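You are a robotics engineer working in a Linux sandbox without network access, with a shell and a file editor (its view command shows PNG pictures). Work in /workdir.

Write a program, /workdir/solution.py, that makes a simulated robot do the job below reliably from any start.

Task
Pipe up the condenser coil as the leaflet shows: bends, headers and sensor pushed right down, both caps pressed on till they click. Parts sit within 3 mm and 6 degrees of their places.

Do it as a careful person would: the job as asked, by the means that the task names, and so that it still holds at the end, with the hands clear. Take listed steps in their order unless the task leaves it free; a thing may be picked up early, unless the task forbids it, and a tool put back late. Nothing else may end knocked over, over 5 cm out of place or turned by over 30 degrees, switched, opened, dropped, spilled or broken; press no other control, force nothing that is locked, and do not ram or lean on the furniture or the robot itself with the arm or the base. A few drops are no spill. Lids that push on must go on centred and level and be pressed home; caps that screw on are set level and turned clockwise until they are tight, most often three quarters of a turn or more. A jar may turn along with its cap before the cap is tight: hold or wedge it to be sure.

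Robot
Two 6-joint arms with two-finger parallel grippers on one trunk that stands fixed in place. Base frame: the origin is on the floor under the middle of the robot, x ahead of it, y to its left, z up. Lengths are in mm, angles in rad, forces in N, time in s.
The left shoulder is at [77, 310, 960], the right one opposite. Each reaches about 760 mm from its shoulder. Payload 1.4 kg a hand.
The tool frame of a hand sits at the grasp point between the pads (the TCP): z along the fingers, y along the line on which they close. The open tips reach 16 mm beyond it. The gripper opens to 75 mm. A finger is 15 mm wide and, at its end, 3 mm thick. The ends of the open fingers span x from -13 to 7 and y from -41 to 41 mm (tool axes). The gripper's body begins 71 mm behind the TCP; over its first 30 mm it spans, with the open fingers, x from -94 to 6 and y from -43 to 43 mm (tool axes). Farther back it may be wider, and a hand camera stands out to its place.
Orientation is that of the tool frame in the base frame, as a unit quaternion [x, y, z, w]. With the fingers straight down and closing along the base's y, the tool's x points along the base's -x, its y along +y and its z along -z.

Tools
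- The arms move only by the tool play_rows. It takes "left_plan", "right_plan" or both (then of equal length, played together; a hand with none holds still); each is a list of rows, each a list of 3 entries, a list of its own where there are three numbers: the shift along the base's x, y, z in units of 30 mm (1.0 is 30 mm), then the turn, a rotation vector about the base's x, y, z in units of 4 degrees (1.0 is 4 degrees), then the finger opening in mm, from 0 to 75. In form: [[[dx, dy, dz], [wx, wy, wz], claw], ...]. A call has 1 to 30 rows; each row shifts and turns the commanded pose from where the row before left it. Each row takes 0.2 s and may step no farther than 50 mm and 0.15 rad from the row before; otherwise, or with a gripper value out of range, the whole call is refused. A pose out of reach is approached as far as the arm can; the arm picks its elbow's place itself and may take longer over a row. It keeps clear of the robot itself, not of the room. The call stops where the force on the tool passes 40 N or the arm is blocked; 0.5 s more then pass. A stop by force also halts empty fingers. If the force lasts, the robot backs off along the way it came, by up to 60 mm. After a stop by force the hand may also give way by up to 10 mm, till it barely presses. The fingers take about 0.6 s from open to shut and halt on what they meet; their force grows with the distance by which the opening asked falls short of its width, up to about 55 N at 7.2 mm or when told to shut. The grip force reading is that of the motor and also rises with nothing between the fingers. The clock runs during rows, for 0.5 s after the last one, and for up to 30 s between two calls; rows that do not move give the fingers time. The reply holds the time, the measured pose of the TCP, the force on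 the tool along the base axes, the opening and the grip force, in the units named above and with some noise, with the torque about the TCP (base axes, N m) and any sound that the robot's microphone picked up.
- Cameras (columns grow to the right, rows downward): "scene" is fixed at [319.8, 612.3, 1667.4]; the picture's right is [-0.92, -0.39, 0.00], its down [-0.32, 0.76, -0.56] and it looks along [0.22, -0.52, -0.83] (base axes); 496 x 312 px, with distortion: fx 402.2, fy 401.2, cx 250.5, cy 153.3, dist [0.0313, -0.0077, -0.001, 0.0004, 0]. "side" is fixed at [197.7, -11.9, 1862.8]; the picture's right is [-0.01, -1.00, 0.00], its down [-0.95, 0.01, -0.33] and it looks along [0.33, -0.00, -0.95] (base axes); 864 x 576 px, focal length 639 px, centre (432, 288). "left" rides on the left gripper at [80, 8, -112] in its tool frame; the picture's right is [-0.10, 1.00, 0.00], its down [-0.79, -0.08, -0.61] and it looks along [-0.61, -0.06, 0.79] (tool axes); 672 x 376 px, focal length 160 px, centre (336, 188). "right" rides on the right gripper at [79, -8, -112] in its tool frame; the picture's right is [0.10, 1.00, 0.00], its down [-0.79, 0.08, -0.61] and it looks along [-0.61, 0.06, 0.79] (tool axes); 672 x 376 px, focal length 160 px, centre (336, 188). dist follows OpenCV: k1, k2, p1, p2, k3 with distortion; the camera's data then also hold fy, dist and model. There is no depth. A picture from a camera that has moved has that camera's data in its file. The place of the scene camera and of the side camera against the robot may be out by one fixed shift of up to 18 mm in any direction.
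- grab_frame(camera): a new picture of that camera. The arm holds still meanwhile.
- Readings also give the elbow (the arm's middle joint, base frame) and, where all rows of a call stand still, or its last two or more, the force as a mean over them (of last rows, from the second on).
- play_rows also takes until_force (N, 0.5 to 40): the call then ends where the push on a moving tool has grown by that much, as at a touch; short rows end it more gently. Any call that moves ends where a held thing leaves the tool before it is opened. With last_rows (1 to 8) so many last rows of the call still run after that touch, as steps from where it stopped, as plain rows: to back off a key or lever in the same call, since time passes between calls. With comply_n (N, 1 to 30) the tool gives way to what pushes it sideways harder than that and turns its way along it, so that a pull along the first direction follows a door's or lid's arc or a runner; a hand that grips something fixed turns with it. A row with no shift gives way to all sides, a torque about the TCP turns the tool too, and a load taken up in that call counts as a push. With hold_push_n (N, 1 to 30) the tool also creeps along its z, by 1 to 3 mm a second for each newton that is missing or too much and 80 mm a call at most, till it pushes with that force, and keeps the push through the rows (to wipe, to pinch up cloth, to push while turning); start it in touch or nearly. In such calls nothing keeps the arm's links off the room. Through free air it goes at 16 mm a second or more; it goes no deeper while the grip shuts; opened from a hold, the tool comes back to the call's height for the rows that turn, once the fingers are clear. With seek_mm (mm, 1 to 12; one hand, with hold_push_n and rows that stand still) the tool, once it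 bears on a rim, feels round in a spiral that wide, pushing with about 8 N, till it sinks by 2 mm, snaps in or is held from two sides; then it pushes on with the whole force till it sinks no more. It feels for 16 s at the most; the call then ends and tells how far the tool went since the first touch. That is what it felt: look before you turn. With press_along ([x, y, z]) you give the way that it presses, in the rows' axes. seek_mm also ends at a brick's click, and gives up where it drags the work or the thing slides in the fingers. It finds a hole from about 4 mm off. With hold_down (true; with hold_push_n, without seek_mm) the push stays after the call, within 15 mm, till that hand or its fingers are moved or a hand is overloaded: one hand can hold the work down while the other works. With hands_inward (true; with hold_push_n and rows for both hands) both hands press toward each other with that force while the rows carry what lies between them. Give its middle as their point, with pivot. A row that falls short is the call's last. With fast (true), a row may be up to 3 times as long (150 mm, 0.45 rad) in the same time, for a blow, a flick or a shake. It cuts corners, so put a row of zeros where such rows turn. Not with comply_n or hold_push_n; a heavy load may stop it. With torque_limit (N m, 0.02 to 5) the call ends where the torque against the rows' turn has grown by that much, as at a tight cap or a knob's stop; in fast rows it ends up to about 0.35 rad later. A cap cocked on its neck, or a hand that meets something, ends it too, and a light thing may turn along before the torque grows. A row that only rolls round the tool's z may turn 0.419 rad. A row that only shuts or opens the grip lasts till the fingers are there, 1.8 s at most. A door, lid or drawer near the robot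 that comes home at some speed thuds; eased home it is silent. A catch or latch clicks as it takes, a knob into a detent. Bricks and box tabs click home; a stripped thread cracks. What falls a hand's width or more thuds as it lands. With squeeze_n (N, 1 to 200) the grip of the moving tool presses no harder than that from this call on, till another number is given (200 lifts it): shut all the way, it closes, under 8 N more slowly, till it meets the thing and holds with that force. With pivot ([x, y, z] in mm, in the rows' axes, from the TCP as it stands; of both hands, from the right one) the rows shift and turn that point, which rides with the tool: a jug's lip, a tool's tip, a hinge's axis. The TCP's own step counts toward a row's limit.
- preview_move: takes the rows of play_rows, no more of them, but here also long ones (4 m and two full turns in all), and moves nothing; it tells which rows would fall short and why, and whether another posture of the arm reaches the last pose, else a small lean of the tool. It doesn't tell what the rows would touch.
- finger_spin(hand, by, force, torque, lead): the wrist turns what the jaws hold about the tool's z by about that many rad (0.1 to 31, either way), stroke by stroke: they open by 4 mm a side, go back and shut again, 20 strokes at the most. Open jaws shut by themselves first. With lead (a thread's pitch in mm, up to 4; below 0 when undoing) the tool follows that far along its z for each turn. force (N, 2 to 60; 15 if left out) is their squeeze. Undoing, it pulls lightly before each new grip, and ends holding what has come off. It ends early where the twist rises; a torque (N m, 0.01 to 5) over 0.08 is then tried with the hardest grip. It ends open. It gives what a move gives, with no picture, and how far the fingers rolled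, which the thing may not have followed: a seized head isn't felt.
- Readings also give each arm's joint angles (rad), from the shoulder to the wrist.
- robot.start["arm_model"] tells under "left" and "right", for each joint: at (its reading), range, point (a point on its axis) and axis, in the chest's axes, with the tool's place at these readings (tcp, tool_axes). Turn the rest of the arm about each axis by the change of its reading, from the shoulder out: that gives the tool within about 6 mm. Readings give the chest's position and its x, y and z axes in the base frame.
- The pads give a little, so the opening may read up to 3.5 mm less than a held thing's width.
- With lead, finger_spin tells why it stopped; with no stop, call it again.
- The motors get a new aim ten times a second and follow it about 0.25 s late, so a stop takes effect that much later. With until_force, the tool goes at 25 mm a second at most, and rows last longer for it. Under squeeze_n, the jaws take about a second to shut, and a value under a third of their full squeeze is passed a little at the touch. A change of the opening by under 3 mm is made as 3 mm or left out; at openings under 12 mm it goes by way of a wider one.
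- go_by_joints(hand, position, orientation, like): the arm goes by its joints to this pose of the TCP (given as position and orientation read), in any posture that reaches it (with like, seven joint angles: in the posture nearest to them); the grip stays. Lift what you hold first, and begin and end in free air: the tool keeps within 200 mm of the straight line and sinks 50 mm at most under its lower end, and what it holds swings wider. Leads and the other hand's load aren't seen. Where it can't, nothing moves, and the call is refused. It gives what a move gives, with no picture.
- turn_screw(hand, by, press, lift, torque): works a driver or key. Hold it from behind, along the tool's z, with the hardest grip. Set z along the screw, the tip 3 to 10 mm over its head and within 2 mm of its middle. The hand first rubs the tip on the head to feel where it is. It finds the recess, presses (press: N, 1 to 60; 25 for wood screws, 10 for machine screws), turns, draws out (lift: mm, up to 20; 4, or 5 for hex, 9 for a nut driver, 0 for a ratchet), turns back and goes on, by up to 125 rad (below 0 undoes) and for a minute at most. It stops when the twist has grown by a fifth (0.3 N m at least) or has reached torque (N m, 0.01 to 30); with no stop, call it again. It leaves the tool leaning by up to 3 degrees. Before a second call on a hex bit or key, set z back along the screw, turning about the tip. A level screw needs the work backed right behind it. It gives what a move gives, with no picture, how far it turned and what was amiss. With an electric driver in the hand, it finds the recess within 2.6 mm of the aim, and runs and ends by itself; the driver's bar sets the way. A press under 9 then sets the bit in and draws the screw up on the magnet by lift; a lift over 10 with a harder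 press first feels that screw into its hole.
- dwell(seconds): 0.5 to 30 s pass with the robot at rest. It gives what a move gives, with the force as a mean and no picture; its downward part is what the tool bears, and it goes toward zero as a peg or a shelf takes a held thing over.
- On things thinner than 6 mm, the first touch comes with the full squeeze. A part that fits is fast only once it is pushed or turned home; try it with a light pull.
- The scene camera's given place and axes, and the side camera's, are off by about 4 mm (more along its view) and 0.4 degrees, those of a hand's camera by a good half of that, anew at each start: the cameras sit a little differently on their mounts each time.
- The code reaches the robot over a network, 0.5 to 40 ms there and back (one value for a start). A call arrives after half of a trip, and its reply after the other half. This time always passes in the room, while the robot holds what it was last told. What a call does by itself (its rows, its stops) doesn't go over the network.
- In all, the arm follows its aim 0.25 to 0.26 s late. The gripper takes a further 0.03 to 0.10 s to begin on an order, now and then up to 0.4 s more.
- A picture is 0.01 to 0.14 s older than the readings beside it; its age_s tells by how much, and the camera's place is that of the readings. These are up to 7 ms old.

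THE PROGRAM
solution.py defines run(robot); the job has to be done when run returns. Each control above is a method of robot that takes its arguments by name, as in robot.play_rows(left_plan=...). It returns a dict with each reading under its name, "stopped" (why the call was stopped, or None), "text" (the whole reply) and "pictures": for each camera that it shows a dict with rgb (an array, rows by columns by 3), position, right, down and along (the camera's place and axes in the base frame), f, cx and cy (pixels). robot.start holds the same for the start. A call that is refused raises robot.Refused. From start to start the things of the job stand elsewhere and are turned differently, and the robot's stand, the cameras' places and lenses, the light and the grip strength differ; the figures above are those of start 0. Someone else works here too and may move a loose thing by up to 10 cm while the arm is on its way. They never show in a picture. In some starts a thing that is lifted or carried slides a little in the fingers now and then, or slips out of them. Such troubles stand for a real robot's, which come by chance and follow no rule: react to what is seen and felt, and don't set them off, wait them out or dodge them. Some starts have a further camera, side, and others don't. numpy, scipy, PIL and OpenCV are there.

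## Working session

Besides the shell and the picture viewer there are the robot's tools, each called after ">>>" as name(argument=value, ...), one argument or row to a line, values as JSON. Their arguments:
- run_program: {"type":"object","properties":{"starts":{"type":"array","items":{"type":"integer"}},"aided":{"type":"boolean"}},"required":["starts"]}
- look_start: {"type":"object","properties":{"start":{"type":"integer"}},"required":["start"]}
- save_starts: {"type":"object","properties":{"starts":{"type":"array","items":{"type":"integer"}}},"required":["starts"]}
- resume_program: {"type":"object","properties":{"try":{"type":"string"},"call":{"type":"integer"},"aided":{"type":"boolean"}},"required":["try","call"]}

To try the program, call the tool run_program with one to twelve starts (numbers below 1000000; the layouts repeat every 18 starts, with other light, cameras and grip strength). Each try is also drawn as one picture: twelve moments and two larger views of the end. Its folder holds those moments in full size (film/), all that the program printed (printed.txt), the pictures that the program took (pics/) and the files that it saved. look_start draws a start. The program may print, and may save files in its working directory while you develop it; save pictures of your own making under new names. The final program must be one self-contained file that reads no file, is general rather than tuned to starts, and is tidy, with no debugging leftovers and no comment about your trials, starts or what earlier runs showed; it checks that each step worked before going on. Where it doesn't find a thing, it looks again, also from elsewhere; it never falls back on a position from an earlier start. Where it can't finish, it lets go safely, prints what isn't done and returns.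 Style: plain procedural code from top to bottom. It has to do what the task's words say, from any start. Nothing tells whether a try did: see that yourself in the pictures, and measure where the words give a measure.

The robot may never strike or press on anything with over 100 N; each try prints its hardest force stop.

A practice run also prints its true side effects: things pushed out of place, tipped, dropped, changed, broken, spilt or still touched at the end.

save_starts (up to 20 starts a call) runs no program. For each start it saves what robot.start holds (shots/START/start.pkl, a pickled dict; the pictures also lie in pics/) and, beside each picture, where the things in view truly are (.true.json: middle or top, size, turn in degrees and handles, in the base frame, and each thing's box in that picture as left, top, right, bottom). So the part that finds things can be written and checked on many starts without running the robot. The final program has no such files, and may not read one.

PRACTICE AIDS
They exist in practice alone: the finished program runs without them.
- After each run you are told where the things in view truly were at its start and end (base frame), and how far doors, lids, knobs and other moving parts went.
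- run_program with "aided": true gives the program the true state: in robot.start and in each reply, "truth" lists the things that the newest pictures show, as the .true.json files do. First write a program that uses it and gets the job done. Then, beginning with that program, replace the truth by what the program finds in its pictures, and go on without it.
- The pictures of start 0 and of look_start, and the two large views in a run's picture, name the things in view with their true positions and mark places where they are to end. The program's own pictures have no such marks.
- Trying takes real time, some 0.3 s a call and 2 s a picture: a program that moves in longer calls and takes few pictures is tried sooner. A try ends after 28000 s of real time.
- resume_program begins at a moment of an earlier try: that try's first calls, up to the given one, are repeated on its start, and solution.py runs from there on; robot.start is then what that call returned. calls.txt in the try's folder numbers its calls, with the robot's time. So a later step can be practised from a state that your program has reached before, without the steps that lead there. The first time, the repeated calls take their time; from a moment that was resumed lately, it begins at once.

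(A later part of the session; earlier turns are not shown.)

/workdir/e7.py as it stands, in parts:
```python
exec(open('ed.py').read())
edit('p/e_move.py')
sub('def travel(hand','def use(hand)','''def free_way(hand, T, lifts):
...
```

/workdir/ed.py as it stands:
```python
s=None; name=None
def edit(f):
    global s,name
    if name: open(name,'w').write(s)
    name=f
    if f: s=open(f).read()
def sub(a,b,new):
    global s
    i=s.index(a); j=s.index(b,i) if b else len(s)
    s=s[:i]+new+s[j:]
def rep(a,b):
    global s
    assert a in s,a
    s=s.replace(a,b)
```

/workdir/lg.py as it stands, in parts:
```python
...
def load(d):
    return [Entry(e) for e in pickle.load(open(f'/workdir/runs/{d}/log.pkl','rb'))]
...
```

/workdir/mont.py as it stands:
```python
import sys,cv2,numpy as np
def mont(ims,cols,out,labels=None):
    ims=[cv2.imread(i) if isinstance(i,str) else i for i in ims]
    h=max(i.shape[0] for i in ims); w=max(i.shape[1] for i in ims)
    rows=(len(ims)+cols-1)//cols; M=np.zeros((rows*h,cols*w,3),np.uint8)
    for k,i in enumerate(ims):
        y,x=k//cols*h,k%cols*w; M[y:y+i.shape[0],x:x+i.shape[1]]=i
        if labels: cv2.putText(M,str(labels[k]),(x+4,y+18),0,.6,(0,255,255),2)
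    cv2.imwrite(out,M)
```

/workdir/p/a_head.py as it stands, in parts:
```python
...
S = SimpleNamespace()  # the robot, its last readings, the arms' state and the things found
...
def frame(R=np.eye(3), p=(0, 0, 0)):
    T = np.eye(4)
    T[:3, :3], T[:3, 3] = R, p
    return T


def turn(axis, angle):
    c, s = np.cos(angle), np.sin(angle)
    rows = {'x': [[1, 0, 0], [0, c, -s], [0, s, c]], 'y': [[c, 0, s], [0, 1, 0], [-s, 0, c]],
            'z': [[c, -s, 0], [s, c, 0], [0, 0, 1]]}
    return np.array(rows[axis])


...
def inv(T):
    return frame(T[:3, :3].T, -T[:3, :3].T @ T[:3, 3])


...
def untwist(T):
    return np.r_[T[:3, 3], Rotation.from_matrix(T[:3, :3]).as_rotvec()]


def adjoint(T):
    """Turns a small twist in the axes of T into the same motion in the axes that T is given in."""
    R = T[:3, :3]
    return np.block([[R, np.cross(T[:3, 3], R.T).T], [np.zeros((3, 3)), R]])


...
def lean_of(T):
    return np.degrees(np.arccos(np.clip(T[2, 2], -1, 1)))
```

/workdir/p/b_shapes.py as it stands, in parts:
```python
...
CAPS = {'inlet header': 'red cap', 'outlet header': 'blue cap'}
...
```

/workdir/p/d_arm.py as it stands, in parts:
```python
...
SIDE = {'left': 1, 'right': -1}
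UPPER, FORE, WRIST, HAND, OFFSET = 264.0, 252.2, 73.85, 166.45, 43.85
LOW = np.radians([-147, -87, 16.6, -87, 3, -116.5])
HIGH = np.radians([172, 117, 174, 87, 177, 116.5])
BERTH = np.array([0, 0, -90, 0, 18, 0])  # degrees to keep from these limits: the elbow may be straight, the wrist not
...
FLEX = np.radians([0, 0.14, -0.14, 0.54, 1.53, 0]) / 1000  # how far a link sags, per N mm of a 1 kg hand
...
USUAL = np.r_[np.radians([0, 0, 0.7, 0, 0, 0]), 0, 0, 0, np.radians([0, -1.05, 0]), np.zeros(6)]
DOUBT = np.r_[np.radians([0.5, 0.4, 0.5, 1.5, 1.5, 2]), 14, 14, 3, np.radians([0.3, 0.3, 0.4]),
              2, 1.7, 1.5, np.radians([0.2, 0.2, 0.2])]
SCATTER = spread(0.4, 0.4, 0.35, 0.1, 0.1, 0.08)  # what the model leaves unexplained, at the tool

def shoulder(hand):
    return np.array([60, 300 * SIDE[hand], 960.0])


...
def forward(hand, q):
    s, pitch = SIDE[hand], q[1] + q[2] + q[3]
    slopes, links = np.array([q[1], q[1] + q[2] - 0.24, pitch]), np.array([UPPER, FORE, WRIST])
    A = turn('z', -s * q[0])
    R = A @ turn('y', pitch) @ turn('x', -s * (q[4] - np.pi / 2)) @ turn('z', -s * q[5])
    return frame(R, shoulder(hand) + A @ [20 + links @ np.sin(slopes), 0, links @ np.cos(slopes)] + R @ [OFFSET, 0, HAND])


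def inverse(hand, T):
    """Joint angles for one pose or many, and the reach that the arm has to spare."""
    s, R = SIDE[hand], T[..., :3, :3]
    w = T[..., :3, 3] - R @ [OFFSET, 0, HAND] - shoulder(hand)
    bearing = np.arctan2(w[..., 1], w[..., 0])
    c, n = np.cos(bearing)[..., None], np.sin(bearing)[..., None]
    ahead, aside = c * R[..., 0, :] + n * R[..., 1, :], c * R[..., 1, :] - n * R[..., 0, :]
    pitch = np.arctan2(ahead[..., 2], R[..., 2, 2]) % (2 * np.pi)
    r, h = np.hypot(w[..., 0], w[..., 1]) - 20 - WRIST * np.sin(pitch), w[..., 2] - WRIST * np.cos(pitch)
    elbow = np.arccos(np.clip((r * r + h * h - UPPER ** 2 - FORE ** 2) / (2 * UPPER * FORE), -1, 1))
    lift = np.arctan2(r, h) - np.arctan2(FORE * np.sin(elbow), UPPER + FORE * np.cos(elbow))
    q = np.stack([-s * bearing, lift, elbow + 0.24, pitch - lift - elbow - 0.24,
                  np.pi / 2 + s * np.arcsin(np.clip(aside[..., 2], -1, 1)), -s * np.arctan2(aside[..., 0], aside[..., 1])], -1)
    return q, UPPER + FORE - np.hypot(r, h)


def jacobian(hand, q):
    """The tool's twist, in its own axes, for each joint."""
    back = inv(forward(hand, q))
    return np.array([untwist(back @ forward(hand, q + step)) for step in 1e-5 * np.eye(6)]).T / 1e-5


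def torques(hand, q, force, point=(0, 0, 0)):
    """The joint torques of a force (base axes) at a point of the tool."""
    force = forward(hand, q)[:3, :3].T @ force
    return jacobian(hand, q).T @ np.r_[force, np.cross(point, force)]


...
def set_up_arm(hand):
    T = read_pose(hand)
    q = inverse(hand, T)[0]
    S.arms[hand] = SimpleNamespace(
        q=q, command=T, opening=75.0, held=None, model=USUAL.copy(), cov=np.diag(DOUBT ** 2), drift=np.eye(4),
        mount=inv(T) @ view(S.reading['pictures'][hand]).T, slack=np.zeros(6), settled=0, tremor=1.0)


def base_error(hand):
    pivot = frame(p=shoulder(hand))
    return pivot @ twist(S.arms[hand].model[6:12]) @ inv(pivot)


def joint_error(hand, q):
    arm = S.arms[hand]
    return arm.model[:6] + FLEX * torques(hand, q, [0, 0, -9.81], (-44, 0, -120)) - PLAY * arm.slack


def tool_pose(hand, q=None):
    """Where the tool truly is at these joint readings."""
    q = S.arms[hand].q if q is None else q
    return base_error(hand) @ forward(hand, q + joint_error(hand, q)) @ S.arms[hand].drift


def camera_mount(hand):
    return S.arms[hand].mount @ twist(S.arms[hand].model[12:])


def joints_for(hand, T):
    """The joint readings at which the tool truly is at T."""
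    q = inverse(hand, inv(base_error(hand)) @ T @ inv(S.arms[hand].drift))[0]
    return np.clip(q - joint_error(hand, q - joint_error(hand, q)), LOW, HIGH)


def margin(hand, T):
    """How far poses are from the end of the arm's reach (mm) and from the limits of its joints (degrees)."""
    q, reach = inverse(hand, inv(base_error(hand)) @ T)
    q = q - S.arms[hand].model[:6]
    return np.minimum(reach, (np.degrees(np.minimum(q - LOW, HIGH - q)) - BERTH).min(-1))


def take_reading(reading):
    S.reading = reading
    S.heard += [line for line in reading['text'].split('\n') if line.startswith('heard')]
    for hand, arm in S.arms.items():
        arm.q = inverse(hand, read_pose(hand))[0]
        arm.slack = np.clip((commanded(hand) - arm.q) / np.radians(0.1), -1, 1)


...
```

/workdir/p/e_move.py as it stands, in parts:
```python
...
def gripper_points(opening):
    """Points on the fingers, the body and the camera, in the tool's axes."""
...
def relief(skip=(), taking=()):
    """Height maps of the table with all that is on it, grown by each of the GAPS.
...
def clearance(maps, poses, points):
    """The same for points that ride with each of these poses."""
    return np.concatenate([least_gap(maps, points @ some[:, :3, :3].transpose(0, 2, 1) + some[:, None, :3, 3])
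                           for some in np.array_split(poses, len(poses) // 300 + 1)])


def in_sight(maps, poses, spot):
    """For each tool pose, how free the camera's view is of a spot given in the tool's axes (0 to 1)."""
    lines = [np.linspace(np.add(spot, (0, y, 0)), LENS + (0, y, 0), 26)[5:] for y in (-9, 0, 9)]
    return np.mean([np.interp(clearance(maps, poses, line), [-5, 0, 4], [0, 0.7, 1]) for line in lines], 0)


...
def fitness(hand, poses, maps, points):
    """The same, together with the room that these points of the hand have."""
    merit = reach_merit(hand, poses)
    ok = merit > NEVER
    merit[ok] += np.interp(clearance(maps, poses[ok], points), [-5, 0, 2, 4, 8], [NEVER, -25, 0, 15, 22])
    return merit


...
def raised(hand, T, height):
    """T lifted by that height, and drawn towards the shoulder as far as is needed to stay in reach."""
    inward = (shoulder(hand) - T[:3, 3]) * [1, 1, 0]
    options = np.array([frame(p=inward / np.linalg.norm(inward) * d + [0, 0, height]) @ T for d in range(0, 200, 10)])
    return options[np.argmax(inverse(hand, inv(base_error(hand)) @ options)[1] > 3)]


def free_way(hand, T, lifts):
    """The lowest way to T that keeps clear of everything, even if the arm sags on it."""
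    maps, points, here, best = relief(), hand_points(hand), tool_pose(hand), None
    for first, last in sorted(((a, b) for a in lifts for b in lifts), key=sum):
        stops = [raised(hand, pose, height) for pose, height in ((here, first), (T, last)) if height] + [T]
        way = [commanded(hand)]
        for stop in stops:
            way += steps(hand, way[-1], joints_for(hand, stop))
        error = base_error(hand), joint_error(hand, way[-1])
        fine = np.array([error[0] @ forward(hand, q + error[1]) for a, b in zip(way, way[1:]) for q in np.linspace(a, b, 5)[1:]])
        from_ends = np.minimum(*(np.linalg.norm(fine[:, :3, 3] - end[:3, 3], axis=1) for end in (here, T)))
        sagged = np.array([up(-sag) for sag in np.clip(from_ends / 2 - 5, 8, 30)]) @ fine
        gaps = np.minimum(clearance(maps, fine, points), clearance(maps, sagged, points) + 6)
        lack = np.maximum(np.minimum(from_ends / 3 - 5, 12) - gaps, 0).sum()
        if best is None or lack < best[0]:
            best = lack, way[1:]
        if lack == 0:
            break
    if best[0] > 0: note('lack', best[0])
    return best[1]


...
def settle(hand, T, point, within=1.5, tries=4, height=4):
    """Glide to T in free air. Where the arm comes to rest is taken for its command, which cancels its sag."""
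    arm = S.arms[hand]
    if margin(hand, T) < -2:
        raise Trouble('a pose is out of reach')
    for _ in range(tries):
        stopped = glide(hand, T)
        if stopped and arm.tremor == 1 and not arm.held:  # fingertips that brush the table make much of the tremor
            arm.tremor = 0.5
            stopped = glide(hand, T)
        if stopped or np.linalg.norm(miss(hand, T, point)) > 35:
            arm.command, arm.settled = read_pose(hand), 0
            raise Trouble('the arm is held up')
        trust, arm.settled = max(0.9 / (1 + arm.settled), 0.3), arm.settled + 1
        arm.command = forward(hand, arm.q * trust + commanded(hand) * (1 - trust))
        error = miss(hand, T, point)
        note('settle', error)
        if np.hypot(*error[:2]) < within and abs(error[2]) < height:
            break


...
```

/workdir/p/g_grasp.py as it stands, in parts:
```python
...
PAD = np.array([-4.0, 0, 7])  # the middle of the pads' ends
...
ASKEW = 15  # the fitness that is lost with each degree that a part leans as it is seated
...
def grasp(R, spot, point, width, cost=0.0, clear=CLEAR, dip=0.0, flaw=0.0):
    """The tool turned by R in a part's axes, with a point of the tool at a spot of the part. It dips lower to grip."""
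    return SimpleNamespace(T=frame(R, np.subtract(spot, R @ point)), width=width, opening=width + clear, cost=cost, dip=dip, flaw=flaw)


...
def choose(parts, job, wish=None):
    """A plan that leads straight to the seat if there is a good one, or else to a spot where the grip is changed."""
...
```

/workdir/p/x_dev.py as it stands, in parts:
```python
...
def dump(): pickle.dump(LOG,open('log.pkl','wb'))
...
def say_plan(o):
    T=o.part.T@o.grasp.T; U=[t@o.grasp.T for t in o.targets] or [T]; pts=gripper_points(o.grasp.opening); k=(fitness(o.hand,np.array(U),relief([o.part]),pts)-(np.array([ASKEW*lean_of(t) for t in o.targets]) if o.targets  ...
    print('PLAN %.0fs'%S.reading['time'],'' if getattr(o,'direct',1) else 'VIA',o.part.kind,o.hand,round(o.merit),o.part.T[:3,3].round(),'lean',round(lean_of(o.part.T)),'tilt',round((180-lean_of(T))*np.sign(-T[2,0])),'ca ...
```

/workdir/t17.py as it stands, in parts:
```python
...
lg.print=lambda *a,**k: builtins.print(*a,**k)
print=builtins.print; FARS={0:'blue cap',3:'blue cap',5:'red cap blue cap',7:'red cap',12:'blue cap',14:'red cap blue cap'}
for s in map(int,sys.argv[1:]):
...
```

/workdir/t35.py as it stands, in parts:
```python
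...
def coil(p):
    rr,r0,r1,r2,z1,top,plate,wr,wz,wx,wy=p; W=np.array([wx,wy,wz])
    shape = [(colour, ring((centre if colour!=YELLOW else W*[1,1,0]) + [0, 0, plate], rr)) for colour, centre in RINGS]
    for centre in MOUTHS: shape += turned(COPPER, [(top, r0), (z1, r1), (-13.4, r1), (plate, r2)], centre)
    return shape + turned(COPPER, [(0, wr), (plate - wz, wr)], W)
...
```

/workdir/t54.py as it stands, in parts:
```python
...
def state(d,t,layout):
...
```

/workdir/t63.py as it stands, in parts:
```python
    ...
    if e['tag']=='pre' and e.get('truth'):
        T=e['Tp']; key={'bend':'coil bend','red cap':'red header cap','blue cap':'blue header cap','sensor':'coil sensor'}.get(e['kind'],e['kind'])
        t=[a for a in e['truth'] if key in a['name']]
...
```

```bash
cd /workdir; cat > t66.py <<'EOF'
from lg import *
import builtins
from scipy.optimize import least_squares
print=builtins.print
D=pickle.load(open('v/pairs.pkl','rb'))
L=UPPER+FORE
def shorten(hand,T,q,e):
    w=T[:3,3]-T[:3,:3]@[OFFSET,0,HAND]-shoulder(hand)
    A=turn('z',-SIDE[hand]*q[0]); sl=np.array([q[1],q[1]+q[2]-0.24]); u=np.array([np.array([UPPER,FORE])@np.sin(sl),0,np.array([UPPER,FORE])@np.cos(sl)])
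    rho=np.linalg.norm(u); m=max(L-rho,abs(e)/4,.1)
    return frame(p=-A@u/rho*e*e/(4*m))@T
res=[]
for d,R in D.items():
    lay=int(d.split('start')[1])%18
    st=pickle.load(open(f'shots/{lay}/start.pkl','rb')); S.robot=SimpleNamespace(start=st); S.reading=st; S.arms={}
    for h in SIDE:
        set_up_arm(h); arm=S.arms[h]
        rows=[r for r in R['rows'] if r['hand']==h and r['kind'] not in CAPS]
        rows=rows[::max(1,len(rows)//50)]
        Q=[inverse(h,r['read']@inv(arm.mount)) for r in rows]
        flex=[FLEX*torques(h,q,[0,0,-9.81],(-44,0,-120)) for q,_ in Q]
        W=[]
        for r in rows:
            tool=r['true']@inv(arm.mount); A=adjoint(inv(tool)@r['coil'])
            W.append(np.linalg.inv(np.linalg.cholesky(A@r['cov']@A.T+SCATTER)))
        def resid(x,mode,raw=False):
            arm.model=x[:18]*DOUBT+USUAL; B=base_error(h); M=inv(camera_mount(h)); e=x[18]*10 if mode=='free' else 222*arm.model[3] if mode=='tied' else 0
            o=[untwist(inv(B@shorten(h,forward(h,q+arm.model[:6]+fl),q,e))@r['true']@M) for (q,_),fl,r in zip(Q,flex,rows)]
            if raw: return np.array(o)
            return np.r_[np.concatenate([w@a for w,a in zip(W,o)]),x[:18],x[18]*.1]
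        line=[];x0=np.r_[np.zeros(18),1]
        for mode in ('none','free'):
            s=least_squares(resid,x0,args=(mode,),loss='soft_l1',max_nfev=12); x0=s.x.copy(); x0[18]=1
            o=resid(s.x,mode,True); line.append('%s cost %.0f rms %.2f'%(mode,s.cost,np.sqrt((o[:,:3]**2).sum(1).mean())))
        m=arm.model
        print(d,'L%d'%lay,h,len(rows),'minreach %.0f'%min(m for _,m in Q),*line,'e %.1f'%abs(s.x[18]*10),'tied %.1f'%(222*m[3]),np.degrees(m[:6]).round(1),m[6:9].round(1),np.degrees(m[9:12]).round(2),flush=True)
        res.append((d,lay,h,m.copy(),abs(s.x[18]*10),rows[0]['coil']))
pickle.dump(res,open('v/models.pkl','wb'))
EOF
time python3 t66.py
```

```text
034_start237 L3 left 63 minreach 8 none cost 220 rms 1.86 free cost 158 rms 1.37 e 15.4 tied -20.3 [-0.1 -0.3  1.4 -5.2  0.4 -0. ] [-27.2 -23.1   3.5] [-0.11 -0.98 -0.01]
034_start237 L3 right 69 minreach 3 none cost 166 rms 1.17 free cost 163 rms 1.15 e 4.0 tied -0.8 [ 0.4 -0.4  1.2 -0.2  0.6 -3.7] [ -3.4 -19.4  -0.1] [-0.12 -0.75  0.24]
034_start238 L4 left 99 minreach 8 none cost 345 rms 1.61 free cost 304 rms 1.49 e 13.1 tied 10.1 [-0.  -0.2  1.7  2.6  1.4 -0. ] [20.  -1.7 -1.3] [ 0.08 -1.14 -0.03]
034_start238 L4 right 76 minreach 5 none cost 215 rms 1.92 free cost 211 rms 1.87 e 6.7 tied 7.7 [ 0.4 -0.2  0.7  2.   0.8 -0.3] [16.7  3.3 -2.9] [ 0.05 -0.87  0.28]
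034_start241 L7 left 59 minreach 6 none cost 142 rms 1.06 free cost 136 rms 1.02 e 7.7 tied -10.2 [ 0.7 -0.1  0.9 -2.6  3.7  2. ] [-9.1 12.   1.8] [ 0.01 -1.02 -0.36]
034_start241 L7 right 50 minreach 11 none cost 194 rms 1.65 free cost 144 rms 1.29 e 15.4 tied 17.8 [ 0.2 -0.2  0.7  4.6  1.3  1.4] [20.3 14.4 -3.5] [ 0.07 -0.59  0.29]
034_start243 L9 left 67 minreach 4 none cost 230 rms 1.49 free cost 185 rms 1.19 e 9.0 tied 9.7 [ 0.2  0.2  0.6  2.5 -0.3 -2.6] [19.6 -3.9 -1.8] [-0.22 -0.89 -0.14]
034_start243 L9 right 22 minreach 9 none cost 41 rms 0.96 free cost 41 rms 0.94 e 5.0 tied -3.8 [-0.2 -0.4  1.2 -1.   0.3  2. ] [ 5.2 -1.5  0.7] [ 0.1  -0.68 -0.09]
034_start245 L11 left 64 minreach 9 none cost 159 rms 1.07 free cost 148 rms 1.02 e 8.2 tied 6.2 [ 0.3  0.   0.9  1.6  1.7 -0.8] [21.9 -5.  -1.4] [-0.13 -1.02 -0.2 ]
034_start245 L11 right 23 minreach 10 none cost 89 rms 1.94 free cost 62 rms 1.18 e 11.0 tied 11.9 [-0.1  0.2  1.2  3.1 -2.  -1.2] [29.9 -4.7 -0.1] [-0.25 -0.88 -0.03]
034_start247 L13 left 44 minreach 2 none cost 97 rms 1.06 free cost 97 rms 1.06 e 2.3 tied -1.1 [-0.3 -0.4  1.4 -0.3 -1.7 -4.1] [-6.7 11.   0.2] [ 0.12 -0.9   0.17]
034_start247 L13 right 54 minreach 12 none cost 153 rms 1.27 free cost 140 rms 1.17 e 11.6 tied 9.3 [ 0.3 -0.1  1.5  2.4  1.3  2.8] [5.6 9.7 0.8] [ 0.24 -0.9   0.28]
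034_start248 L14 left 75 minreach 4 none cost 188 rms 1.10 free cost 186 rms 1.10 e 3.7 tied -6.9 [ 0.2 -0.8  0.9 -1.8  1.4  1.1] [-16.1 -18.8   1.8] [ 0.05 -0.31 -0.14]
034_start248 L14 right 48 minreach 6 none cost 156 rms 1.48 free cost 127 rms 1.20 e 11.8 tied 9.5 [-0.6 -0.6  2.1  2.4 -1.5  0.5] [  7.  -16.7  -3.5] [ 0.09 -1.05 -0.21]
034_start249 L15 left 64 minreach 2 none cost 152 rms 1.10 free cost 152 rms 1.10 e 0.1 tied -5.2 [ 0.   0.3  0.9 -1.4 -1.1  0. ] [ 5.4 -9.8  1.7] [ 0.03 -1.18 -0.03]
034_start249 L15 right 45 minreach 8 none cost 105 rms 1.14 free cost 105 rms 1.13 e 4.4 tied -6.0 [-0.3 -0.2  1.2 -1.5 -0.5  2.5] [  3.3 -11.   -0.1] [-0.07 -0.92 -0.18]
035_start254 L2 left 78 minreach 3 none cost 159 rms 1.13 free cost 157 rms 1.09 e 3.9 tied -6.6 [ 0.2 -0.2  0.9 -1.7 -0.1 -0.3] [ -5.8 -19.6   0.9] [ 0.01 -0.9  -0.14]
035_start254 L2 right 83 minreach 7 none cost 252 rms 1.46 free cost 227 rms 1.45 e 7.3 tied 3.1 [-0.5 -1.2  1.1  0.8 -0.9  0.1] [  0.6 -17.4  -0.5] [-0.14 -0.02 -0.26]
035_start255 L3 left 48 minreach 10 none cost 174 rms 1.50 free cost 123 rms 1.09 e 15.0 tied -20.1 [ 0.1  0.   1.1 -5.2  0.4 -0.1] [-16.3 -21.7   4.5] [-0.14 -1.06 -0.12]
035_start255 L3 right 48 minreach 3 none cost 126 rms 1.19 free cost 126 rms 1.19 e 0.0 tied 1.8 [ 0.3 -0.2  0.5  0.5  0.7 -3.7] [  6.8 -18.8  -1.7] [-0.13 -0.82  0.15]
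035_start256 L4 left 63 minreach 11 none cost 213 rms 1.35 free cost 187 rms 1.26 e 12.6 tied 10.0 [ 0.1  0.1  1.4  2.6  1.2 -0.5] [  2.8 -13.9  -0.3] [ 0.04 -1.15 -0.03]
035_start256 L4 right 21 minreach 3 none cost 64 rms 1.32 free cost 58 rms 1.23 e 6.1 tied 6.3 [ 0.2 -0.2  1.   1.6  0.8 -0.3] [ -1.5 -10.   -1.8] [ 0.12 -0.86  0.14]
035_start260 L8 left 56 minreach 10 none cost 128 rms 1.60 free cost 87 rms 1.65 e 16.8 tied -22.1 [-0.1 -0.6  1.1 -5.7  0.4 -3.7] [-7.8 -8.   2.6] [ 0.02 -0.57  0.05]
035_start260 L8 right 61 minreach 12 none cost 151 rms 1.38 free cost 129 rms 1.16 e 12.3 tied 9.3 [ 0.2 -0.5  2.   2.4  0.3  0.1] [32.6 -0.9 -2.3] [-0.17 -1.02  0.13]
035_start261 L9 left 65 minreach 8 none cost 175 rms 1.25 free cost 166 rms 1.20 e 7.4 tied 9.7 [ 0.   0.3  0.4  2.5 -0.2 -2.5] [-1.1  3.5 -1.3] [-0.2  -0.96 -0.04]
035_start261 L9 right 22 minreach 6 none cost 49 rms 1.10 free cost 49 rms 1.10 e 2.4 tied -3.2 [ 0.  -0.4  1.2 -0.8  0.3  2.4] [-12.6   3.9  -2. ] [ 0.14 -0.86  0.03]
035_start263 L11 left 64 minreach 5 none cost 197 rms 1.26 free cost 180 rms 1.16 e 7.4 tied 6.7 [ 0.2  0.1  0.8  1.7  1.7 -1.1] [-18.8  -4.6  -1.3] [-0.07 -1.   -0.13]
035_start263 L11 right 33 minreach 4 none cost 121 rms 1.49 free cost 109 rms 1.35 e 9.0 tied 12.3 [ 0.   0.3  1.1  3.2 -2.  -1.3] [-9.4 -5.7  0.8] [-0.19 -0.85  0.03]
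035_start265 L13 left 33 minreach 2 none cost 73 rms 1.06 free cost 73 rms 1.06 e 0.1 tied -0.7 [-0.3 -0.4  1.5 -0.2 -1.7 -4.2] [ 4.3 10.4 -1. ] [ 0.05 -1.06  0.15]
035_start265 L13 right 53 minreach 13 none cost 153 rms 1.23 free cost 139 rms 1.12 e 10.9 tied 9.9 [0.4 0.1 1.2 2.5 1.4 2.9] [14.1 10.2 -0.5] [ 0.27 -0.99  0.25]
035_start266 L14 left 71 minreach 5 none cost 162 rms 0.98 free cost 161 rms 0.98 e 3.6 tied -6.3 [ 0.2 -0.8  0.7 -1.6  1.6  1.2] [-15.   -2.4   0.6] [-0.03 -0.28 -0.14]
035_start266 L14 right 35 minreach 6 none cost 103 rms 1.41 free cost 86 rms 1.08 e 10.6 tied 9.0 [-0.5 -0.3  2.1  2.3 -1.4  0.7] [ 6.5 -1.  -1.2] [ 0.16 -1.12 -0.18]
043_start254 L2 left 39 minreach 6 none cost 88 rms 1.07 free cost 87 rms 1.06 e 3.6 tied -6.6 [ 0.2 -0.   0.8 -1.7 -0.  -0.4] [ -5.8 -18.9   0.8] [-0.08 -0.94 -0.15]
043_start254 L2 right 49 minreach 7 none cost 225 rms 2.13 free cost 117 rms 1.23 e 1.2 tied 4.2 [-0.4 -0.5  0.5  1.1 -0.8  0.2] [ -0.4 -19.2  -1.6] [ 0.02 -0.36 -0.24]
043_start260 L8 left 50 minreach 10 none cost 107 rms 1.72 free cost 72 rms 1.73 e 15.8 tied -22.3 [-0.  -0.3  1.  -5.8  0.5 -3.6] [-8.6 -7.4  3.8] [-0.07 -0.75  0.01]
043_start260 L8 right 55 minreach 8 none cost 158 rms 1.46 free cost 136 rms 1.38 e 11.5 tied 10.5 [ 0.1 -0.2  1.3  2.7 -0.  -0. ] [29.4 -0.7 -2.2] [-0.22 -1.08  0.1 ]
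043_start270 L0 left 46 minreach 9 none cost 130 rms 1.19 free cost 130 rms 1.19 e 3.9 tied 2.9 [-0.1  0.2  0.9  0.7 -0.9  1.1] [ 3.3 13.9  0.5] [-0.07 -1.22  0.08]
043_start270 L0 right 52 minreach 1 none cost 142 rms 1.16 free cost 140 rms 1.14 e 2.9 tied 2.8 [0.1 0.2 1.1 0.7 0.4 2.6] [ 3.8  9.2 -0.7] [ 0.   -1.29  0.1 ]
043_start271 L1 left 43 minreach 8 none cost 83 rms 0.95 free cost 83 rms 0.95 e 1.8 tied -8.5 [ 0.2  0.   1.2 -2.2  1.4 -0.3] [-6.6 12.3  2.5] [-0.02 -1.   -0.11]
043_start271 L1 right 56 minreach 6 none cost 123 rms 1.02 free cost 118 rms 0.99 e 5.5 tied 2.2 [0.6 0.  1.2 0.6 2.3 1.7] [ 4.5 15.   1.3] [ 0.09 -0.99  0.31]
043_start275 L5 left 41 minreach 1 none cost 91 rms 1.02 free cost 91 rms 1.02 e 0.1 tied -0.1 [-0.4 -0.3  0.9 -0.  -1.  -0.1] [-24.1 -11.8  -0.8] [-0.13 -0.78  0.22]
043_start275 L5 right 46 minreach 7 none cost 93 rms 1.01 free cost 91 rms 0.97 e 3.6 tied 4.3 [ 0.1  0.   0.9  1.1 -0.6  1.7] [-15.8 -15.1   0.6] [-0.13 -0.89  0.04]
043_start277 L7 left 33 minreach 12 none cost 69 rms 0.92 free cost 67 rms 0.89 e 8.4 tied -11.1 [ 0.8 -0.2  1.1 -2.9  3.6  2.3] [-6.8 -5.3  2.5] [ 0.09 -1.03 -0.36]
043_start277 L7 right 37 minreach 9 none cost 140 rms 1.68 free cost 101 rms 1.18 e 16.1 tied 18.3 [ 0.2 -0.4  0.8  4.7  1.3  1.6] [23.1 -3.  -5.7] [ 0.09 -0.67  0.19]
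043_start280 L10 left 41 minreach 11 none cost 109 rms 1.19 free cost 103 rms 1.13 e 10.0 tied 9.3 [ 0.3 -0.2  1.3  2.4  0.8  4.2] [ 24.2 -14.   -0.4] [ 0.33 -0.91 -0.23]
043_start280 L10 right 46 minreach -0 none cost 126 rms 1.22 free cost 116 rms 1.11 e 3.5 tied 4.1 [-0.3  0.5  1.   1.1 -0.9 -0.7] [ 13.4 -17.3  -0. ] [-0.24 -1.45 -0.15]
043_start282 L12 left 43 minreach 3 none cost 106 rms 1.03 free cost 99 rms 0.96 e 6.8 tied 6.6 [-0.1  0.   0.9  1.7 -1.1  2. ] [ 1.  15.1  0.5] [ 0.24 -0.95  0.06]
043_start282 L12 right 44 minreach 9 none cost 103 rms 1.07 free cost 102 rms 1.07 e 2.9 tied -7.3 [ 0.  -0.2  1.4 -1.9  0.   1.4] [-12.5   9.9   2.6] [ 0.01 -0.87  0.02]
045_start260 L8 left 82 minreach 10 none cost 245 rms 1.84 free cost 174 rms 1.52 e 17.1 tied -25.2 [-0.1 -0.7  1.9 -6.5  0.4 -3.7] [-7.9 -7.6  7.1] [ 0.1  -0.51 -0.04]
045_start260 L8 right 86 minreach 10 none cost 241 rms 1.40 free cost 209 rms 1.31 e 12.2 tied 9.8 [ 0.1 -0.3  1.6  2.5  0.   0. ] [30.9 -1.  -2.2] [-0.19 -1.08  0.11]
045_start277 L7 left 41 minreach 6 none cost 97 rms 1.06 free cost 97 rms 1.05 e 5.0 tied -10.0 [ 0.8  0.   0.6 -2.6  3.6  2.2] [-7.5 -4.9  1.2] [-0.01 -1.03 -0.39]
045_start277 L7 right 52 minreach 12 none cost 208 rms 1.62 free cost 157 rms 1.25 e 16.1 tied 16.9 [ 0.1 -0.3  1.   4.4  1.2  1.6] [21.8 -3.2 -2. ] [ 0.04 -0.55  0.22]
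045_start291 L3 left 57 minreach 7 none cost 214 rms 1.96 free cost 149 rms 1.34 e 14.3 tied -19.9 [ 0.2 -0.   1.1 -5.1  0.3  0.1] [-29.2 -12.4   3.5] [-0.14 -1.15 -0.35]
045_start291 L3 right 73 minreach 3 none cost 185 rms 1.27 free cost 176 rms 1.28 e 4.4 tied -0.5 [-0.1 -0.5  1.3 -0.1  0.7 -3.9] [-10.7  -8.5   0.1] [-0.19 -0.84 -0.03]
045_start292 L4 left 72 minreach 10 none cost 242 rms 1.37 free cost 207 rms 1.21 e 13.7 tied 10.1 [-0.  -0.3  1.7  2.6  1.4 -0.2] [ 36.2 -15.3  -0.3] [-0.   -0.95  0.  ]
045_start292 L4 right 40 minreach 5 none cost 104 rms 1.33 free cost 94 rms 1.23 e 7.9 tied 5.4 [ 0.4 -0.3  1.5  1.4  0.9  0.1] [33.5 -9.  -0.5] [ 0.09 -0.9   0.31]
045_start293 L5 left 47 minreach 8 none cost 136 rms 1.20 free cost 134 rms 1.21 e 4.1 tied -0.0 [-0.2 -0.   0.7 -0.  -1.  -0.3] [-2.5 12.5 -1.3] [-0.1  -0.98  0.13]
045_start293 L5 right 47 minreach 7 none cost 119 rms 1.17 free cost 119 rms 1.17 e 1.6 tied 4.9 [-0.   0.   0.6  1.3 -0.5  1.9] [ 2.8 10.2 -1.2] [-0.11 -0.9  -0.03]
045_start296 L8 left 85 minreach 7 none cost 257 rms 1.82 free cost 179 rms 1.30 e 15.8 tied -23.6 [-0.  -0.7  1.4 -6.1  0.4 -3.8] [-12.5 -18.9   5. ] [ 0.04 -0.48 -0.08]
045_start296 L8 right 98 minreach 10 none cost 278 rms 1.50 free cost 234 rms 1.44 e 13.0 tied 9.2 [ 0.1 -0.2  1.7  2.4  0.   0.2] [ 25.6 -12.7  -0.9] [-0.16 -1.13  0.07]
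045_start300 L12 left 46 minreach 8 none cost 82 rms 0.88 free cost 81 rms 0.88 e 3.5 tied 6.9 [ 0.   0.1  0.8  1.8 -1.1  2.2] [-1.8 -5.4 -0.7] [ 0.19 -0.98  0.  ]
045_start300 L12 right 38 minreach 5 none cost 78 rms 1.00 free cost 78 rms 1.00 e 0.1 tied -6.2 [-0.1 -0.2  1.1 -1.6 -0.   1.3] [-16.9  -9.9   1.4] [ 0.04 -0.86 -0.07]
045_start302 L14 left 75 minreach 4 none cost 193 rms 1.11 free cost 192 rms 1.10 e 3.1 tied -6.1 [ 0.4 -0.7  0.7 -1.6  1.5  1.3] [ 1.4  7.8 -0.3] [ 0.01 -0.36 -0.24]
045_start302 L14 right 39 minreach 4 none cost 125 rms 1.59 free cost 103 rms 1.20 e 9.9 tied 9.1 [-0.8 -0.2  2.   2.3 -1.4  0.5] [19.1 10.1 -0.8] [ 0.19 -1.13 -0.21]
real	2m43.651s
user	2m53.901s
sys	0m0.096s
```

```bash
cd /workdir; cat > e8.py <<'EOF'
exec(open('ed.py').read())
edit('p/d_arm.py')
rep("""SCATTER = spread""","""BOW = np.array([0, -0.49, 1, -0.51, 0, 0])  # bends the elbow without turning the hand
SCATTER = spread""")
rep("UPPER, FORE, WRIST, HAND, OFFSET = 264.0, 252.2, 73.85, 166.45, 43.85","UPPER, FORE, WRIST, HAND, OFFSET = 264.0, 252.2, 73.85, 166.45, 43.85\nSTRAIGHT = 0.24  # the elbow's reading when the arm is stretched")
s=s.replace("q[2] - 0.24","q[2] - STRAIGHT").replace("elbow + 0.24","elbow + STRAIGHT").replace("elbow - 0.24","elbow - STRAIGHT")
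sub('def tool_pose(','def camera_mount(','''def lost_reach(hand):
    """An arm whose wrist is offset falls short of its readings the more, the straighter it is, and so loses this much reach."""
    model = S.arms[hand].model
    return 190 * abs(model[3] + 0.75 * model[2])


def bowed(hand, q):
    """The joint angles that stand for that shortfall."""
    elbow, k = max(q[2] - STRAIGHT, 0.15), lost_reach(hand) * (1 / UPPER + 1 / FORE)
    return q + BOW * (np.hypot(elbow, k / elbow) - elbow)


def unbowed(hand, q):
    elbow, k = q[2] - STRAIGHT, lost_reach(hand) * (1 / UPPER + 1 / FORE)
    square = max(elbow ** 2, 2 * k)
    return q + BOW * (np.sqrt((square + np.sqrt(abs(square ** 2 - 4 * k * k))) / 2) - elbow)


def tool_pose(hand):
    """Where the tool truly is."""
    arm = S.arms[hand]
    return base_error(hand) @ forward(hand, bowed(hand, arm.q) + joint_error(hand, arm.q)) @ arm.drift


''')
rep("return np.clip(q - joint_error(hand, q - joint_error(hand, q)), LOW, HIGH)","return np.clip(unbowed(hand, q - joint_error(hand, q - joint_error(hand, q))), LOW, HIGH)")
sub('def margin(','def take_reading(','''def spare_reach(hand, T):
    return inverse(hand, inv(base_error(hand)) @ T)[1] - lost_reach(hand)


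def margin(hand, T):
    """How far poses are from the end of the arm's reach (mm) and from the limits of its joints (degrees)."""
    q, reach = inverse(hand, inv(base_error(hand)) @ T)
    q = q - S.arms[hand].model[:6]
    return np.minimum(reach - lost_reach(hand), (np.degrees(np.minimum(q - LOW, HIGH - q)) - BERTH).min(-1))


''')
edit('p/e_move.py')
rep("np.argmax(inverse(hand, inv(base_error(hand)) @ options)[1] > 3)","np.argmax(spare_reach(hand, options) > 3)")
rep("forward(hand, q + error[1])","forward(hand, bowed(hand, q) + error[1])")
rep("if margin(hand, T) < -2:","if margin(hand, T @ inv(arm.drift)) < -4:")
edit(None)
EOF
python3 e8.py; grep -n "tool_pose(hand, " p/*.py; cat t25.py | head -40
cat > t67.py <<'EOF'
# online replay of the Kalman filter on logged pairs: innovations with and without the lost reach
from lg import *
import builtins
print=builtins.print
D=pickle.load(open('v/pairs.pkl','rb')); G=tool_pose.__globals__; real=lost_reach
tot={}; final={}
for d,R in D.items():
    lay=int(d.split('start')[1])%18
    st=pickle.load(open(f'shots/{lay}/start.pkl','rb')); S.robot=SimpleNamespace(start=st); S.reading=st; S.arms={}
    for h in SIDE:
      line=[]
      for mode in (0,1):
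        G['lost_reach']=real if mode else lambda h:0
        set_up_arm(h); arm=S.arms[h]; out=[]
        for k,r in enumerate(r for r in R['rows'] if r['hand']==h):
            arm.q,m=inverse(h,r['read']@inv(arm.mount)); mount=camera_mount(h); T=tool_pose(h); S.coil=r['coil']
            A=np.hstack([jacobian(h,arm.q),adjoint(inv(T)@frame(p=shoulder(h))),adjoint(mount)]); tc=-adjoint(inv(S.coil)@T); A=tc@A
            cov=A@arm.cov@A.T+tc@SCATTER@tc.T
            z=untwist(inv(S.coil)@(T@mount)@inv(r['true'])@S.coil); Sx=cov+r['cov']; K=arm.cov@A.T@np.linalg.inv(Sx)
            if k>5: out.append((m,np.linalg.norm((r['true']@inv(mount)-T)[:2,3])))
            arm.model=arm.model+K@z; arm.cov=arm.cov-K@Sx@K.T
            if k==5 and mode: final[d,h,'early']=arm.model.copy()
        out=np.array(out); tot.setdefault(mode,[]).append(out); line.append('%.2f/%.1f'%(np.sqrt((out[:,1]**2).mean()),out[:,1].max()))
      final[d,h]=arm.model.copy(); final[d]=S.coil
      if real(h)>9: print(d,h,'e %.0f'%real(h),*line)
for mode in (0,1):
    o=np.vstack(tot[mode]); print(mode,[(a,round(np.sqrt((o[(o[:,0]>a)&(o[:,0]<=b),1]**2).mean()),2)) for a,b in ((0,8),(8,12),(12,20),(20,40),(40,400))])
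pickle.dump(final,open('v/final.pkl','wb'))
EOF
python3 t67.py
```

```text
from t15 import *
def full(s):
    jobs=scene(s,False)
    B=[p.T[:2,3] for p in S.parts if p.kind=='bend' and p.T[2,3]>743]
    (x,y),(a,b),yaw=cv2.minAreaRect(np.array(B,np.float32)); 
    if a<b: a,yaw=b,yaw+90
    S.fixtures+=moved(box(SLATE,(-a/2-21,-34,TABLE),(a/2+21,34,BLOCK)),at(x,y,0,yaw))
    return jobs
def upto(jobs,n):
    for j in jobs[:n]:
        p=[p for p in S.parts if p.kind==j.kind and not p.done][0]; p.T=j.seat; p.done=p.seated=True
if __name__=='__main__':
    jobs=full(3); upto(jobs,12)
    cap=[p for p in S.parts if p.kind=='red cap'][0]; print(cap.T[:3,3],S.coil[:3,3])
    maps=relief(); im=np.clip((maps[0]-735)*1.5,0,255).astype(np.uint8); cv2.imwrite('v/a.png',cv2.resize(im[130:380,300:620][::-1,::-1],None,fx=3,fy=3,interpolation=0))
    for hand in SIDE:
      for h in (5,8,11):
        print(hand,h)
        for t in range(0,70,6):
            G=pinches(range(-180,180,10),[t],h,22); P=cap.T[:3,3]; poses=at(*P)@np.array([g.T for g in G])
            c=clearance(maps,poses,gripper_points(38)); r=reach_merit(hand,poses)
            print('%2d'%t,''.join(' ' if b<0 else '.' if a<0 else str(int(min(a,9))) for a,b in zip(c,r)))
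034_start237 left e 14 2.08/4.6 1.37/4.2
034_start238 left e 13 1.52/5.3 1.27/5.0
034_start241 right e 18 1.62/5.4 1.43/3.0
034_start243 left e 10 1.37/5.6 1.14/3.0
034_start245 right e 13 1.24/2.8 1.12/2.7
034_start247 right e 12 1.24/2.6 1.13/2.4
034_start248 right e 13 1.44/3.8 1.23/2.6
035_start255 left e 16 1.63/4.6 1.89/10.1
035_start256 left e 12 1.27/3.4 1.12/2.5
035_start260 left e 16 1.74/3.8 1.30/3.0
035_start260 right e 12 1.34/3.2 1.15/2.7
035_start261 left e 10 1.15/2.7 1.06/2.2
035_start263 right e 13 1.47/3.0 1.83/6.1
035_start265 right e 12 1.14/2.8 1.08/2.6
035_start266 right e 13 1.29/3.3 1.39/3.9
043_start260 left e 17 1.70/4.1 1.23/3.2
043_start260 right e 12 1.41/4.1 1.14/3.3
043_start277 right e 18 1.75/4.0 1.26/2.9
043_start280 left e 11 1.06/2.4 1.03/2.3
045_start260 left e 17 1.92/5.9 1.41/5.6
045_start260 right e 12 1.43/3.5 1.23/2.9
045_start277 right e 18 1.56/4.0 1.95/8.3
045_start291 left e 15 2.23/5.6 1.45/4.1
045_start292 left e 13 1.36/2.9 1.15/2.3
045_start296 left e 17 1.78/4.5 1.24/3.0
045_start296 right e 12 1.45/3.7 1.21/3.6
045_start302 right e 13 1.56/4.3 1.55/6.2
0 [(0, np.float64(1.93)), (8, np.float64(1.7)), (12, np.float64(1.46)), (20, np.float64(1.08)), (40, np.float64(1.53))]
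1 [(0, np.float64(2.22)), (8, np.float64(1.47)), (12, np.float64(1.3)), (20, np.float64(1.0)), (40, np.float64(1.27))]
```

```bash
cd /workdir; cat > t68.py <<'EOF'
from t54 import *
import lg,os
lg.print=lambda *a,**k: builtins.print(*a,**k)
FARS={0:'blue cap',3:'blue cap',5:'red cap blue cap',7:'red cap',12:'blue cap',14:'red cap blue cap'}
F=pickle.load(open('v/final.pkl','rb')); runs={}
for k in F:
    if isinstance(k,str): runs[int(k.split('start')[1])%18]=k
for s in (map(int,sys.argv[1:]) if sys.argv[1:] else sorted(runs)):
    d=runs[s]; L=load(d); t0=[e for e in L if e['tag']=='pre'][0]['time']
    jobs=state(d,t0-1,s); S.reading['time']=0
    for h in SIDE: S.arms[h].model=F[d,h]
    print('==',s,d,S.coil[:2,3],[round(lost_reach(h)) for h in SIDE],flush=True)
    for j in jobs:
      for k in range(3):
        parts=[p for p in S.parts if p.kind==j.kind and not p.done]; t=time.time()
        o=None if j.on and j.kind in FARS.get(s,'') else choose(parts,j)
        if not o: j.kind in FARS.get(s,'') or print('NO PLAN',j.kind); parts[0].T=j.seat; parts[0].done=parts[0].seated=True; break
        pts=gripper_points(o.grasp.opening)
        T=o.part.T@o.grasp.T; target=o.targets[(fitness(o.hand,np.array(o.targets)@o.grasp.T,relief([o.part]),pts)-[ASKEW*lean_of(t) for t in o.targets]).argmax()]; U=target@o.grasp.T
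        m=margin(o.hand,np.array([T,U])); g=clearance(relief(taking=[o.part]),np.array([T,U]),pts)
        if k or lean_of(target)>1 or not o.direct or m.min()<8 or g.min()<2 or in_sight(relief(taking=[o.part]),T[None],PAD)[0]<.6 or ('header' in j.kind and o.grasp.flaw>10): print(jobs.index(j) if 0 else [x is j for x in jobs].index(True),k,'%.0fs'%(time.time()-t),round(o.grasp.flaw),end=' '); say_plan(o)
        o.part.T=j.seat if o.direct else target; o.part.done=o.part.seated=o.direct; j.set_down=not o.direct
        if o.direct: break
EOF
(python3 t68.py 0 1 2 3 4 5 7 > v/o1.txt 2>&1 &  python3 t68.py 8 9 10 11 12 13 14 15 > v/o2.txt 2>&1; wait); cat v/o1.txt v/o2.txt | cut -c1-190
```

```text
== 0 043_start270 [653.84  61.56] [4, 5]
== 1 043_start271 [604.07  15.24] [4, 5]
14 0 0s 0 PLAN 0s  sensor right 125 [ 513. -299.  741.] lean 0 tilt 37 cant 0 15.7 41.7 margin [61. 31.] gap [8. 0.] sight 1.0 
== 2 043_start254 [652.16 -22.46] [4, 5]
1 0 1s 0 PLAN 0s VIA bend right 112 [ 481. -227.  746.] lean 0 tilt 0 cant 0 12.7 28.7 margin [31. 48.] gap [ 6. 12.] sight 1.0 
1 1 0s 0 PLAN 0s  bend right 97 [ 400. -240.  740.] lean 0 tilt 54 cant 0 50.8 66.8 margin [24. 26.] gap [6. 2.] sight 1.0 
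== 3 045_start291 [643.29 -15.33] [15, 3]
0 0 1s 0 PLAN 0s VIA bend left 119 [471. 168. 741.] lean 0 tilt 0 cant 0 12.7 28.7 margin [25. 25.] gap [ 6. 12.] sight 1.0 
0 1 0s 0 PLAN 0s  bend left 74 [430. 240. 740.] lean 0 tilt 56 cant 0 50.8 66.8 margin [34. 10.] gap [2. 4.] sight 1.0 
1 0 1s 0 PLAN 0s VIA bend right 114 [ 489. -263.  747.] lean 0 tilt 0 cant 0 12.7 28.7 margin [28. 48.] gap [ 6. 12.] sight 1.0 
1 1 0s 0 PLAN 0s  bend right 112 [ 400. -240.  740.] lean 0 tilt 54 cant 0 50.8 66.8 margin [29. 27.] gap [6. 4.] sight 1.0 
12 0 4s 0 PLAN 0s  red cap left -5 [550. 228. 741.] lean 0 tilt 56 cant 0 21.3 37.3 margin [52. 11.] gap [2. 8.] sight 1.0 ASKEW 4
14 0 0s 0 PLAN 0s  sensor right 128 [ 472. -408.  741.] lean 0 tilt 49 cant 0 15.7 41.7 margin [51. 31.] gap [8. 0.] sight 1.0 
== 4 045_start292 [675.42  91.2 ] [13, 8]
10 0 0s 0 PLAN 0s  inlet header left 80 [758. 384. 746.] lean 0 tilt 76 cant 0 15.8 31.8 margin [7. 7.] gap [4. 8.] sight 1.0 
== 5 045_start293 [651.84  12.59] [2, 6]
0 0 1s 0 PLAN 0s VIA bend left 112 [467. 233. 746.] lean 0 tilt 0 cant 0 12.7 28.7 margin [33. 49.] gap [ 6. 12.] sight 1.0 
0 1 0s 0 PLAN 0s  bend left 99 [400. 270. 740.] lean 0 tilt 52 cant 0 50.8 66.8 margin [40. 26.] gap [6. 2.] sight 1.0 
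== 7 045_start277 [657.32  46.2 ] [8, 18]
1 0 0s 0 PLAN 0s  bend right 62 [ 516. -224.  747.] lean 0 tilt 56 cant 0 50.8 66.8 margin [ 7. 14.] gap [4. 2.] sight 1.0 
3 0 1s 0 PLAN 0s VIA bend right 110 [ 513. -182.  747.] lean 0 tilt 0 cant 0 12.7 28.7 margin [31. 50.] gap [ 6. 12.] sight 1.0 
3 1 0s 0 PLAN 0s  bend right 97 [ 430. -240.  740.] lean 0 tilt 50 cant 0 50.8 66.8 margin [23. 30.] gap [6. 2.] sight 1.0 
11 0 1s 0 PLAN 0s VIA outlet header right 106 [ 744. -212.  746.] lean 0 tilt 60 cant 0 12.7 28.7 margin [32. 28.] gap [ 6. 12.] sight 1.0 
11 1 0s 0 PLAN 0s  outlet header right 120 [ 430. -240.  740.] lean 0 tilt 48 cant 0 12.7 28.7 margin [29. 29.] gap [ 6. 12.] sight 1.0 
== 8 045_start296 [663.93  36.71] [17, 12]
10 0 4s 6 PLAN 0s VIA inlet header left 58 [782. 328. 746.] lean 0 tilt 72 cant 0 15.8 31.8 margin [ 4. 21.] gap [ 2. 12.] sight 1.0 
10 1 0s 0 PLAN 0s  inlet header left 117 [430. 300. 740.] lean 0 tilt 60 cant 0 15.8 31.8 margin [42. 26.] gap [ 4. 12.] sight 1.0 
12 0 2s 0 PLAN 0s  red cap left 14 [614. 299. 740.] lean 0 tilt 56 cant 0 21.3 37.3 margin [62. 16.] gap [0. 8.] sight 1.0 ASKEW 2
14 0 0s 0 PLAN 0s  sensor right 122 [ 576. -290.  741.] lean 0 tilt 49 cant 0 15.7 41.7 margin [60. 31.] gap [8. 0.] sight 1.0 
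== 9 035_start261 [643.57 103.59] [10, 0]
1 0 1s 0 PLAN 0s VIA bend left 126 [466. 312. 741.] lean 0 tilt 0 cant 0 12.7 28.7 margin [39. 20.] gap [ 6. 12.] sight 1.0 
1 1 0s 0 PLAN 0s  bend left 101 [400. 240. 740.] lean 0 tilt 54 cant 0 50.8 66.8 margin [24. 12.] gap [6. 4.] sight 1.0 
== 10 043_start280 [663.71 -19.14] [11, 6]
11 0 0s 16 PLAN 0s  outlet header right 94 [ 725. -272.  746.] lean 0 tilt 56 cant 0 12.7 28.7 margin [39. 30.] gap [ 6. 12.] sight 1.0 
14 0 0s 0 PLAN 0s  sensor right 122 [ 465. -295.  740.] lean 0 tilt 49 cant 0 15.7 41.7 margin [48. 37.] gap [12.  0.] sight 1.0 
== 11 035_start263 [628.9   99.97] [8, 13]
0 0 0s 0 PLAN 0s  bend left 59 [482. 306. 746.] lean 0 tilt 40 cant 0 50.8 66.8 margin [ 4. 10.] gap [4. 4.] sight 1.0 
1 0 1s 0 PLAN 0s VIA bend left 114 [477. 264. 747.] lean 0 tilt 0 cant 0 12.7 28.7 margin [30. 23.] gap [ 6. 12.] sight 1.0 
1 1 0s 0 PLAN 0s  bend left 87 [400. 240. 740.] lean 0 tilt 54 cant 0 50.8 66.8 margin [27. 12.] gap [6. 2.] sight 1.0 
13 0 3s 0 PLAN 0s VIA blue cap right 89 [ 693. -300.  741.] lean 0 tilt 48 cant 0 18 34 margin [11. 25.] gap [2. 4.] sight 1.0 
13 1 1s 0 PLAN 0s  blue cap left 108 [370.  60. 740.] lean 0 tilt 44 cant 0 18 34 margin [28. 28.] gap [4. 8.] sight 1.0 
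== 12 045_start300 [593.49  40.12] [8, 2]
== 13 035_start265 [655.65 -38.16] [3, 12]
== 14 045_start302 [660.84 105.92] [4, 13]
0 0 1s 0 PLAN 0s VIA bend left 117 [498. 326. 746.] lean 0 tilt 0 cant 0 12.7 28.7 margin [28. 43.] gap [ 6. 12.] sight 1.0 
0 1 0s 0 PLAN 0s  bend left 98 [400. 240. 740.] lean 0 tilt 46 cant 0 50.8 66.8 margin [48. 26.] gap [6. 2.] sight 1.0 
1 0 1s 0 PLAN 0s VIA bend left 115 [496. 284. 747.] lean 0 tilt 0 cant 0 12.7 28.7 margin [28. 48.] gap [ 6. 12.] sight 1.0 
1 1 0s 0 PLAN 0s  bend left 75 [400. 240. 740.] lean 0 tilt 56 cant 0 50.8 66.8 margin [27. 10.] gap [2. 4.] sight 1.0 
== 15 034_start249 [663.43  85.51] [2, 2]
0 0 1s 0 PLAN 0s VIA bend left 110 [524. 235. 747.] lean 0 tilt 12 cant 0 12.7 28.7 margin [45. 58.] gap [ 6. 12.] sight 1.0 
0 1 0s 0 PLAN 0s  bend left 113 [430. 240. 740.] lean 0 tilt 46 cant 0 50.8 66.8 margin [29. 29.] gap [6. 4.] sight 1.0 
1 0 1s 0 PLAN 0s VIA bend left 111 [533. 277. 746.] lean 0 tilt 34 cant 0 50.8 66.8 margin [30. 45.] gap [4. 8.] sight 1.0 
1 1 0s 0 PLAN 0s  bend left 65 [430. 240. 740.] lean 0 tilt 56 cant 0 50.8 66.8 margin [26. 13.] gap [2. 2.] sight 1.0 
```

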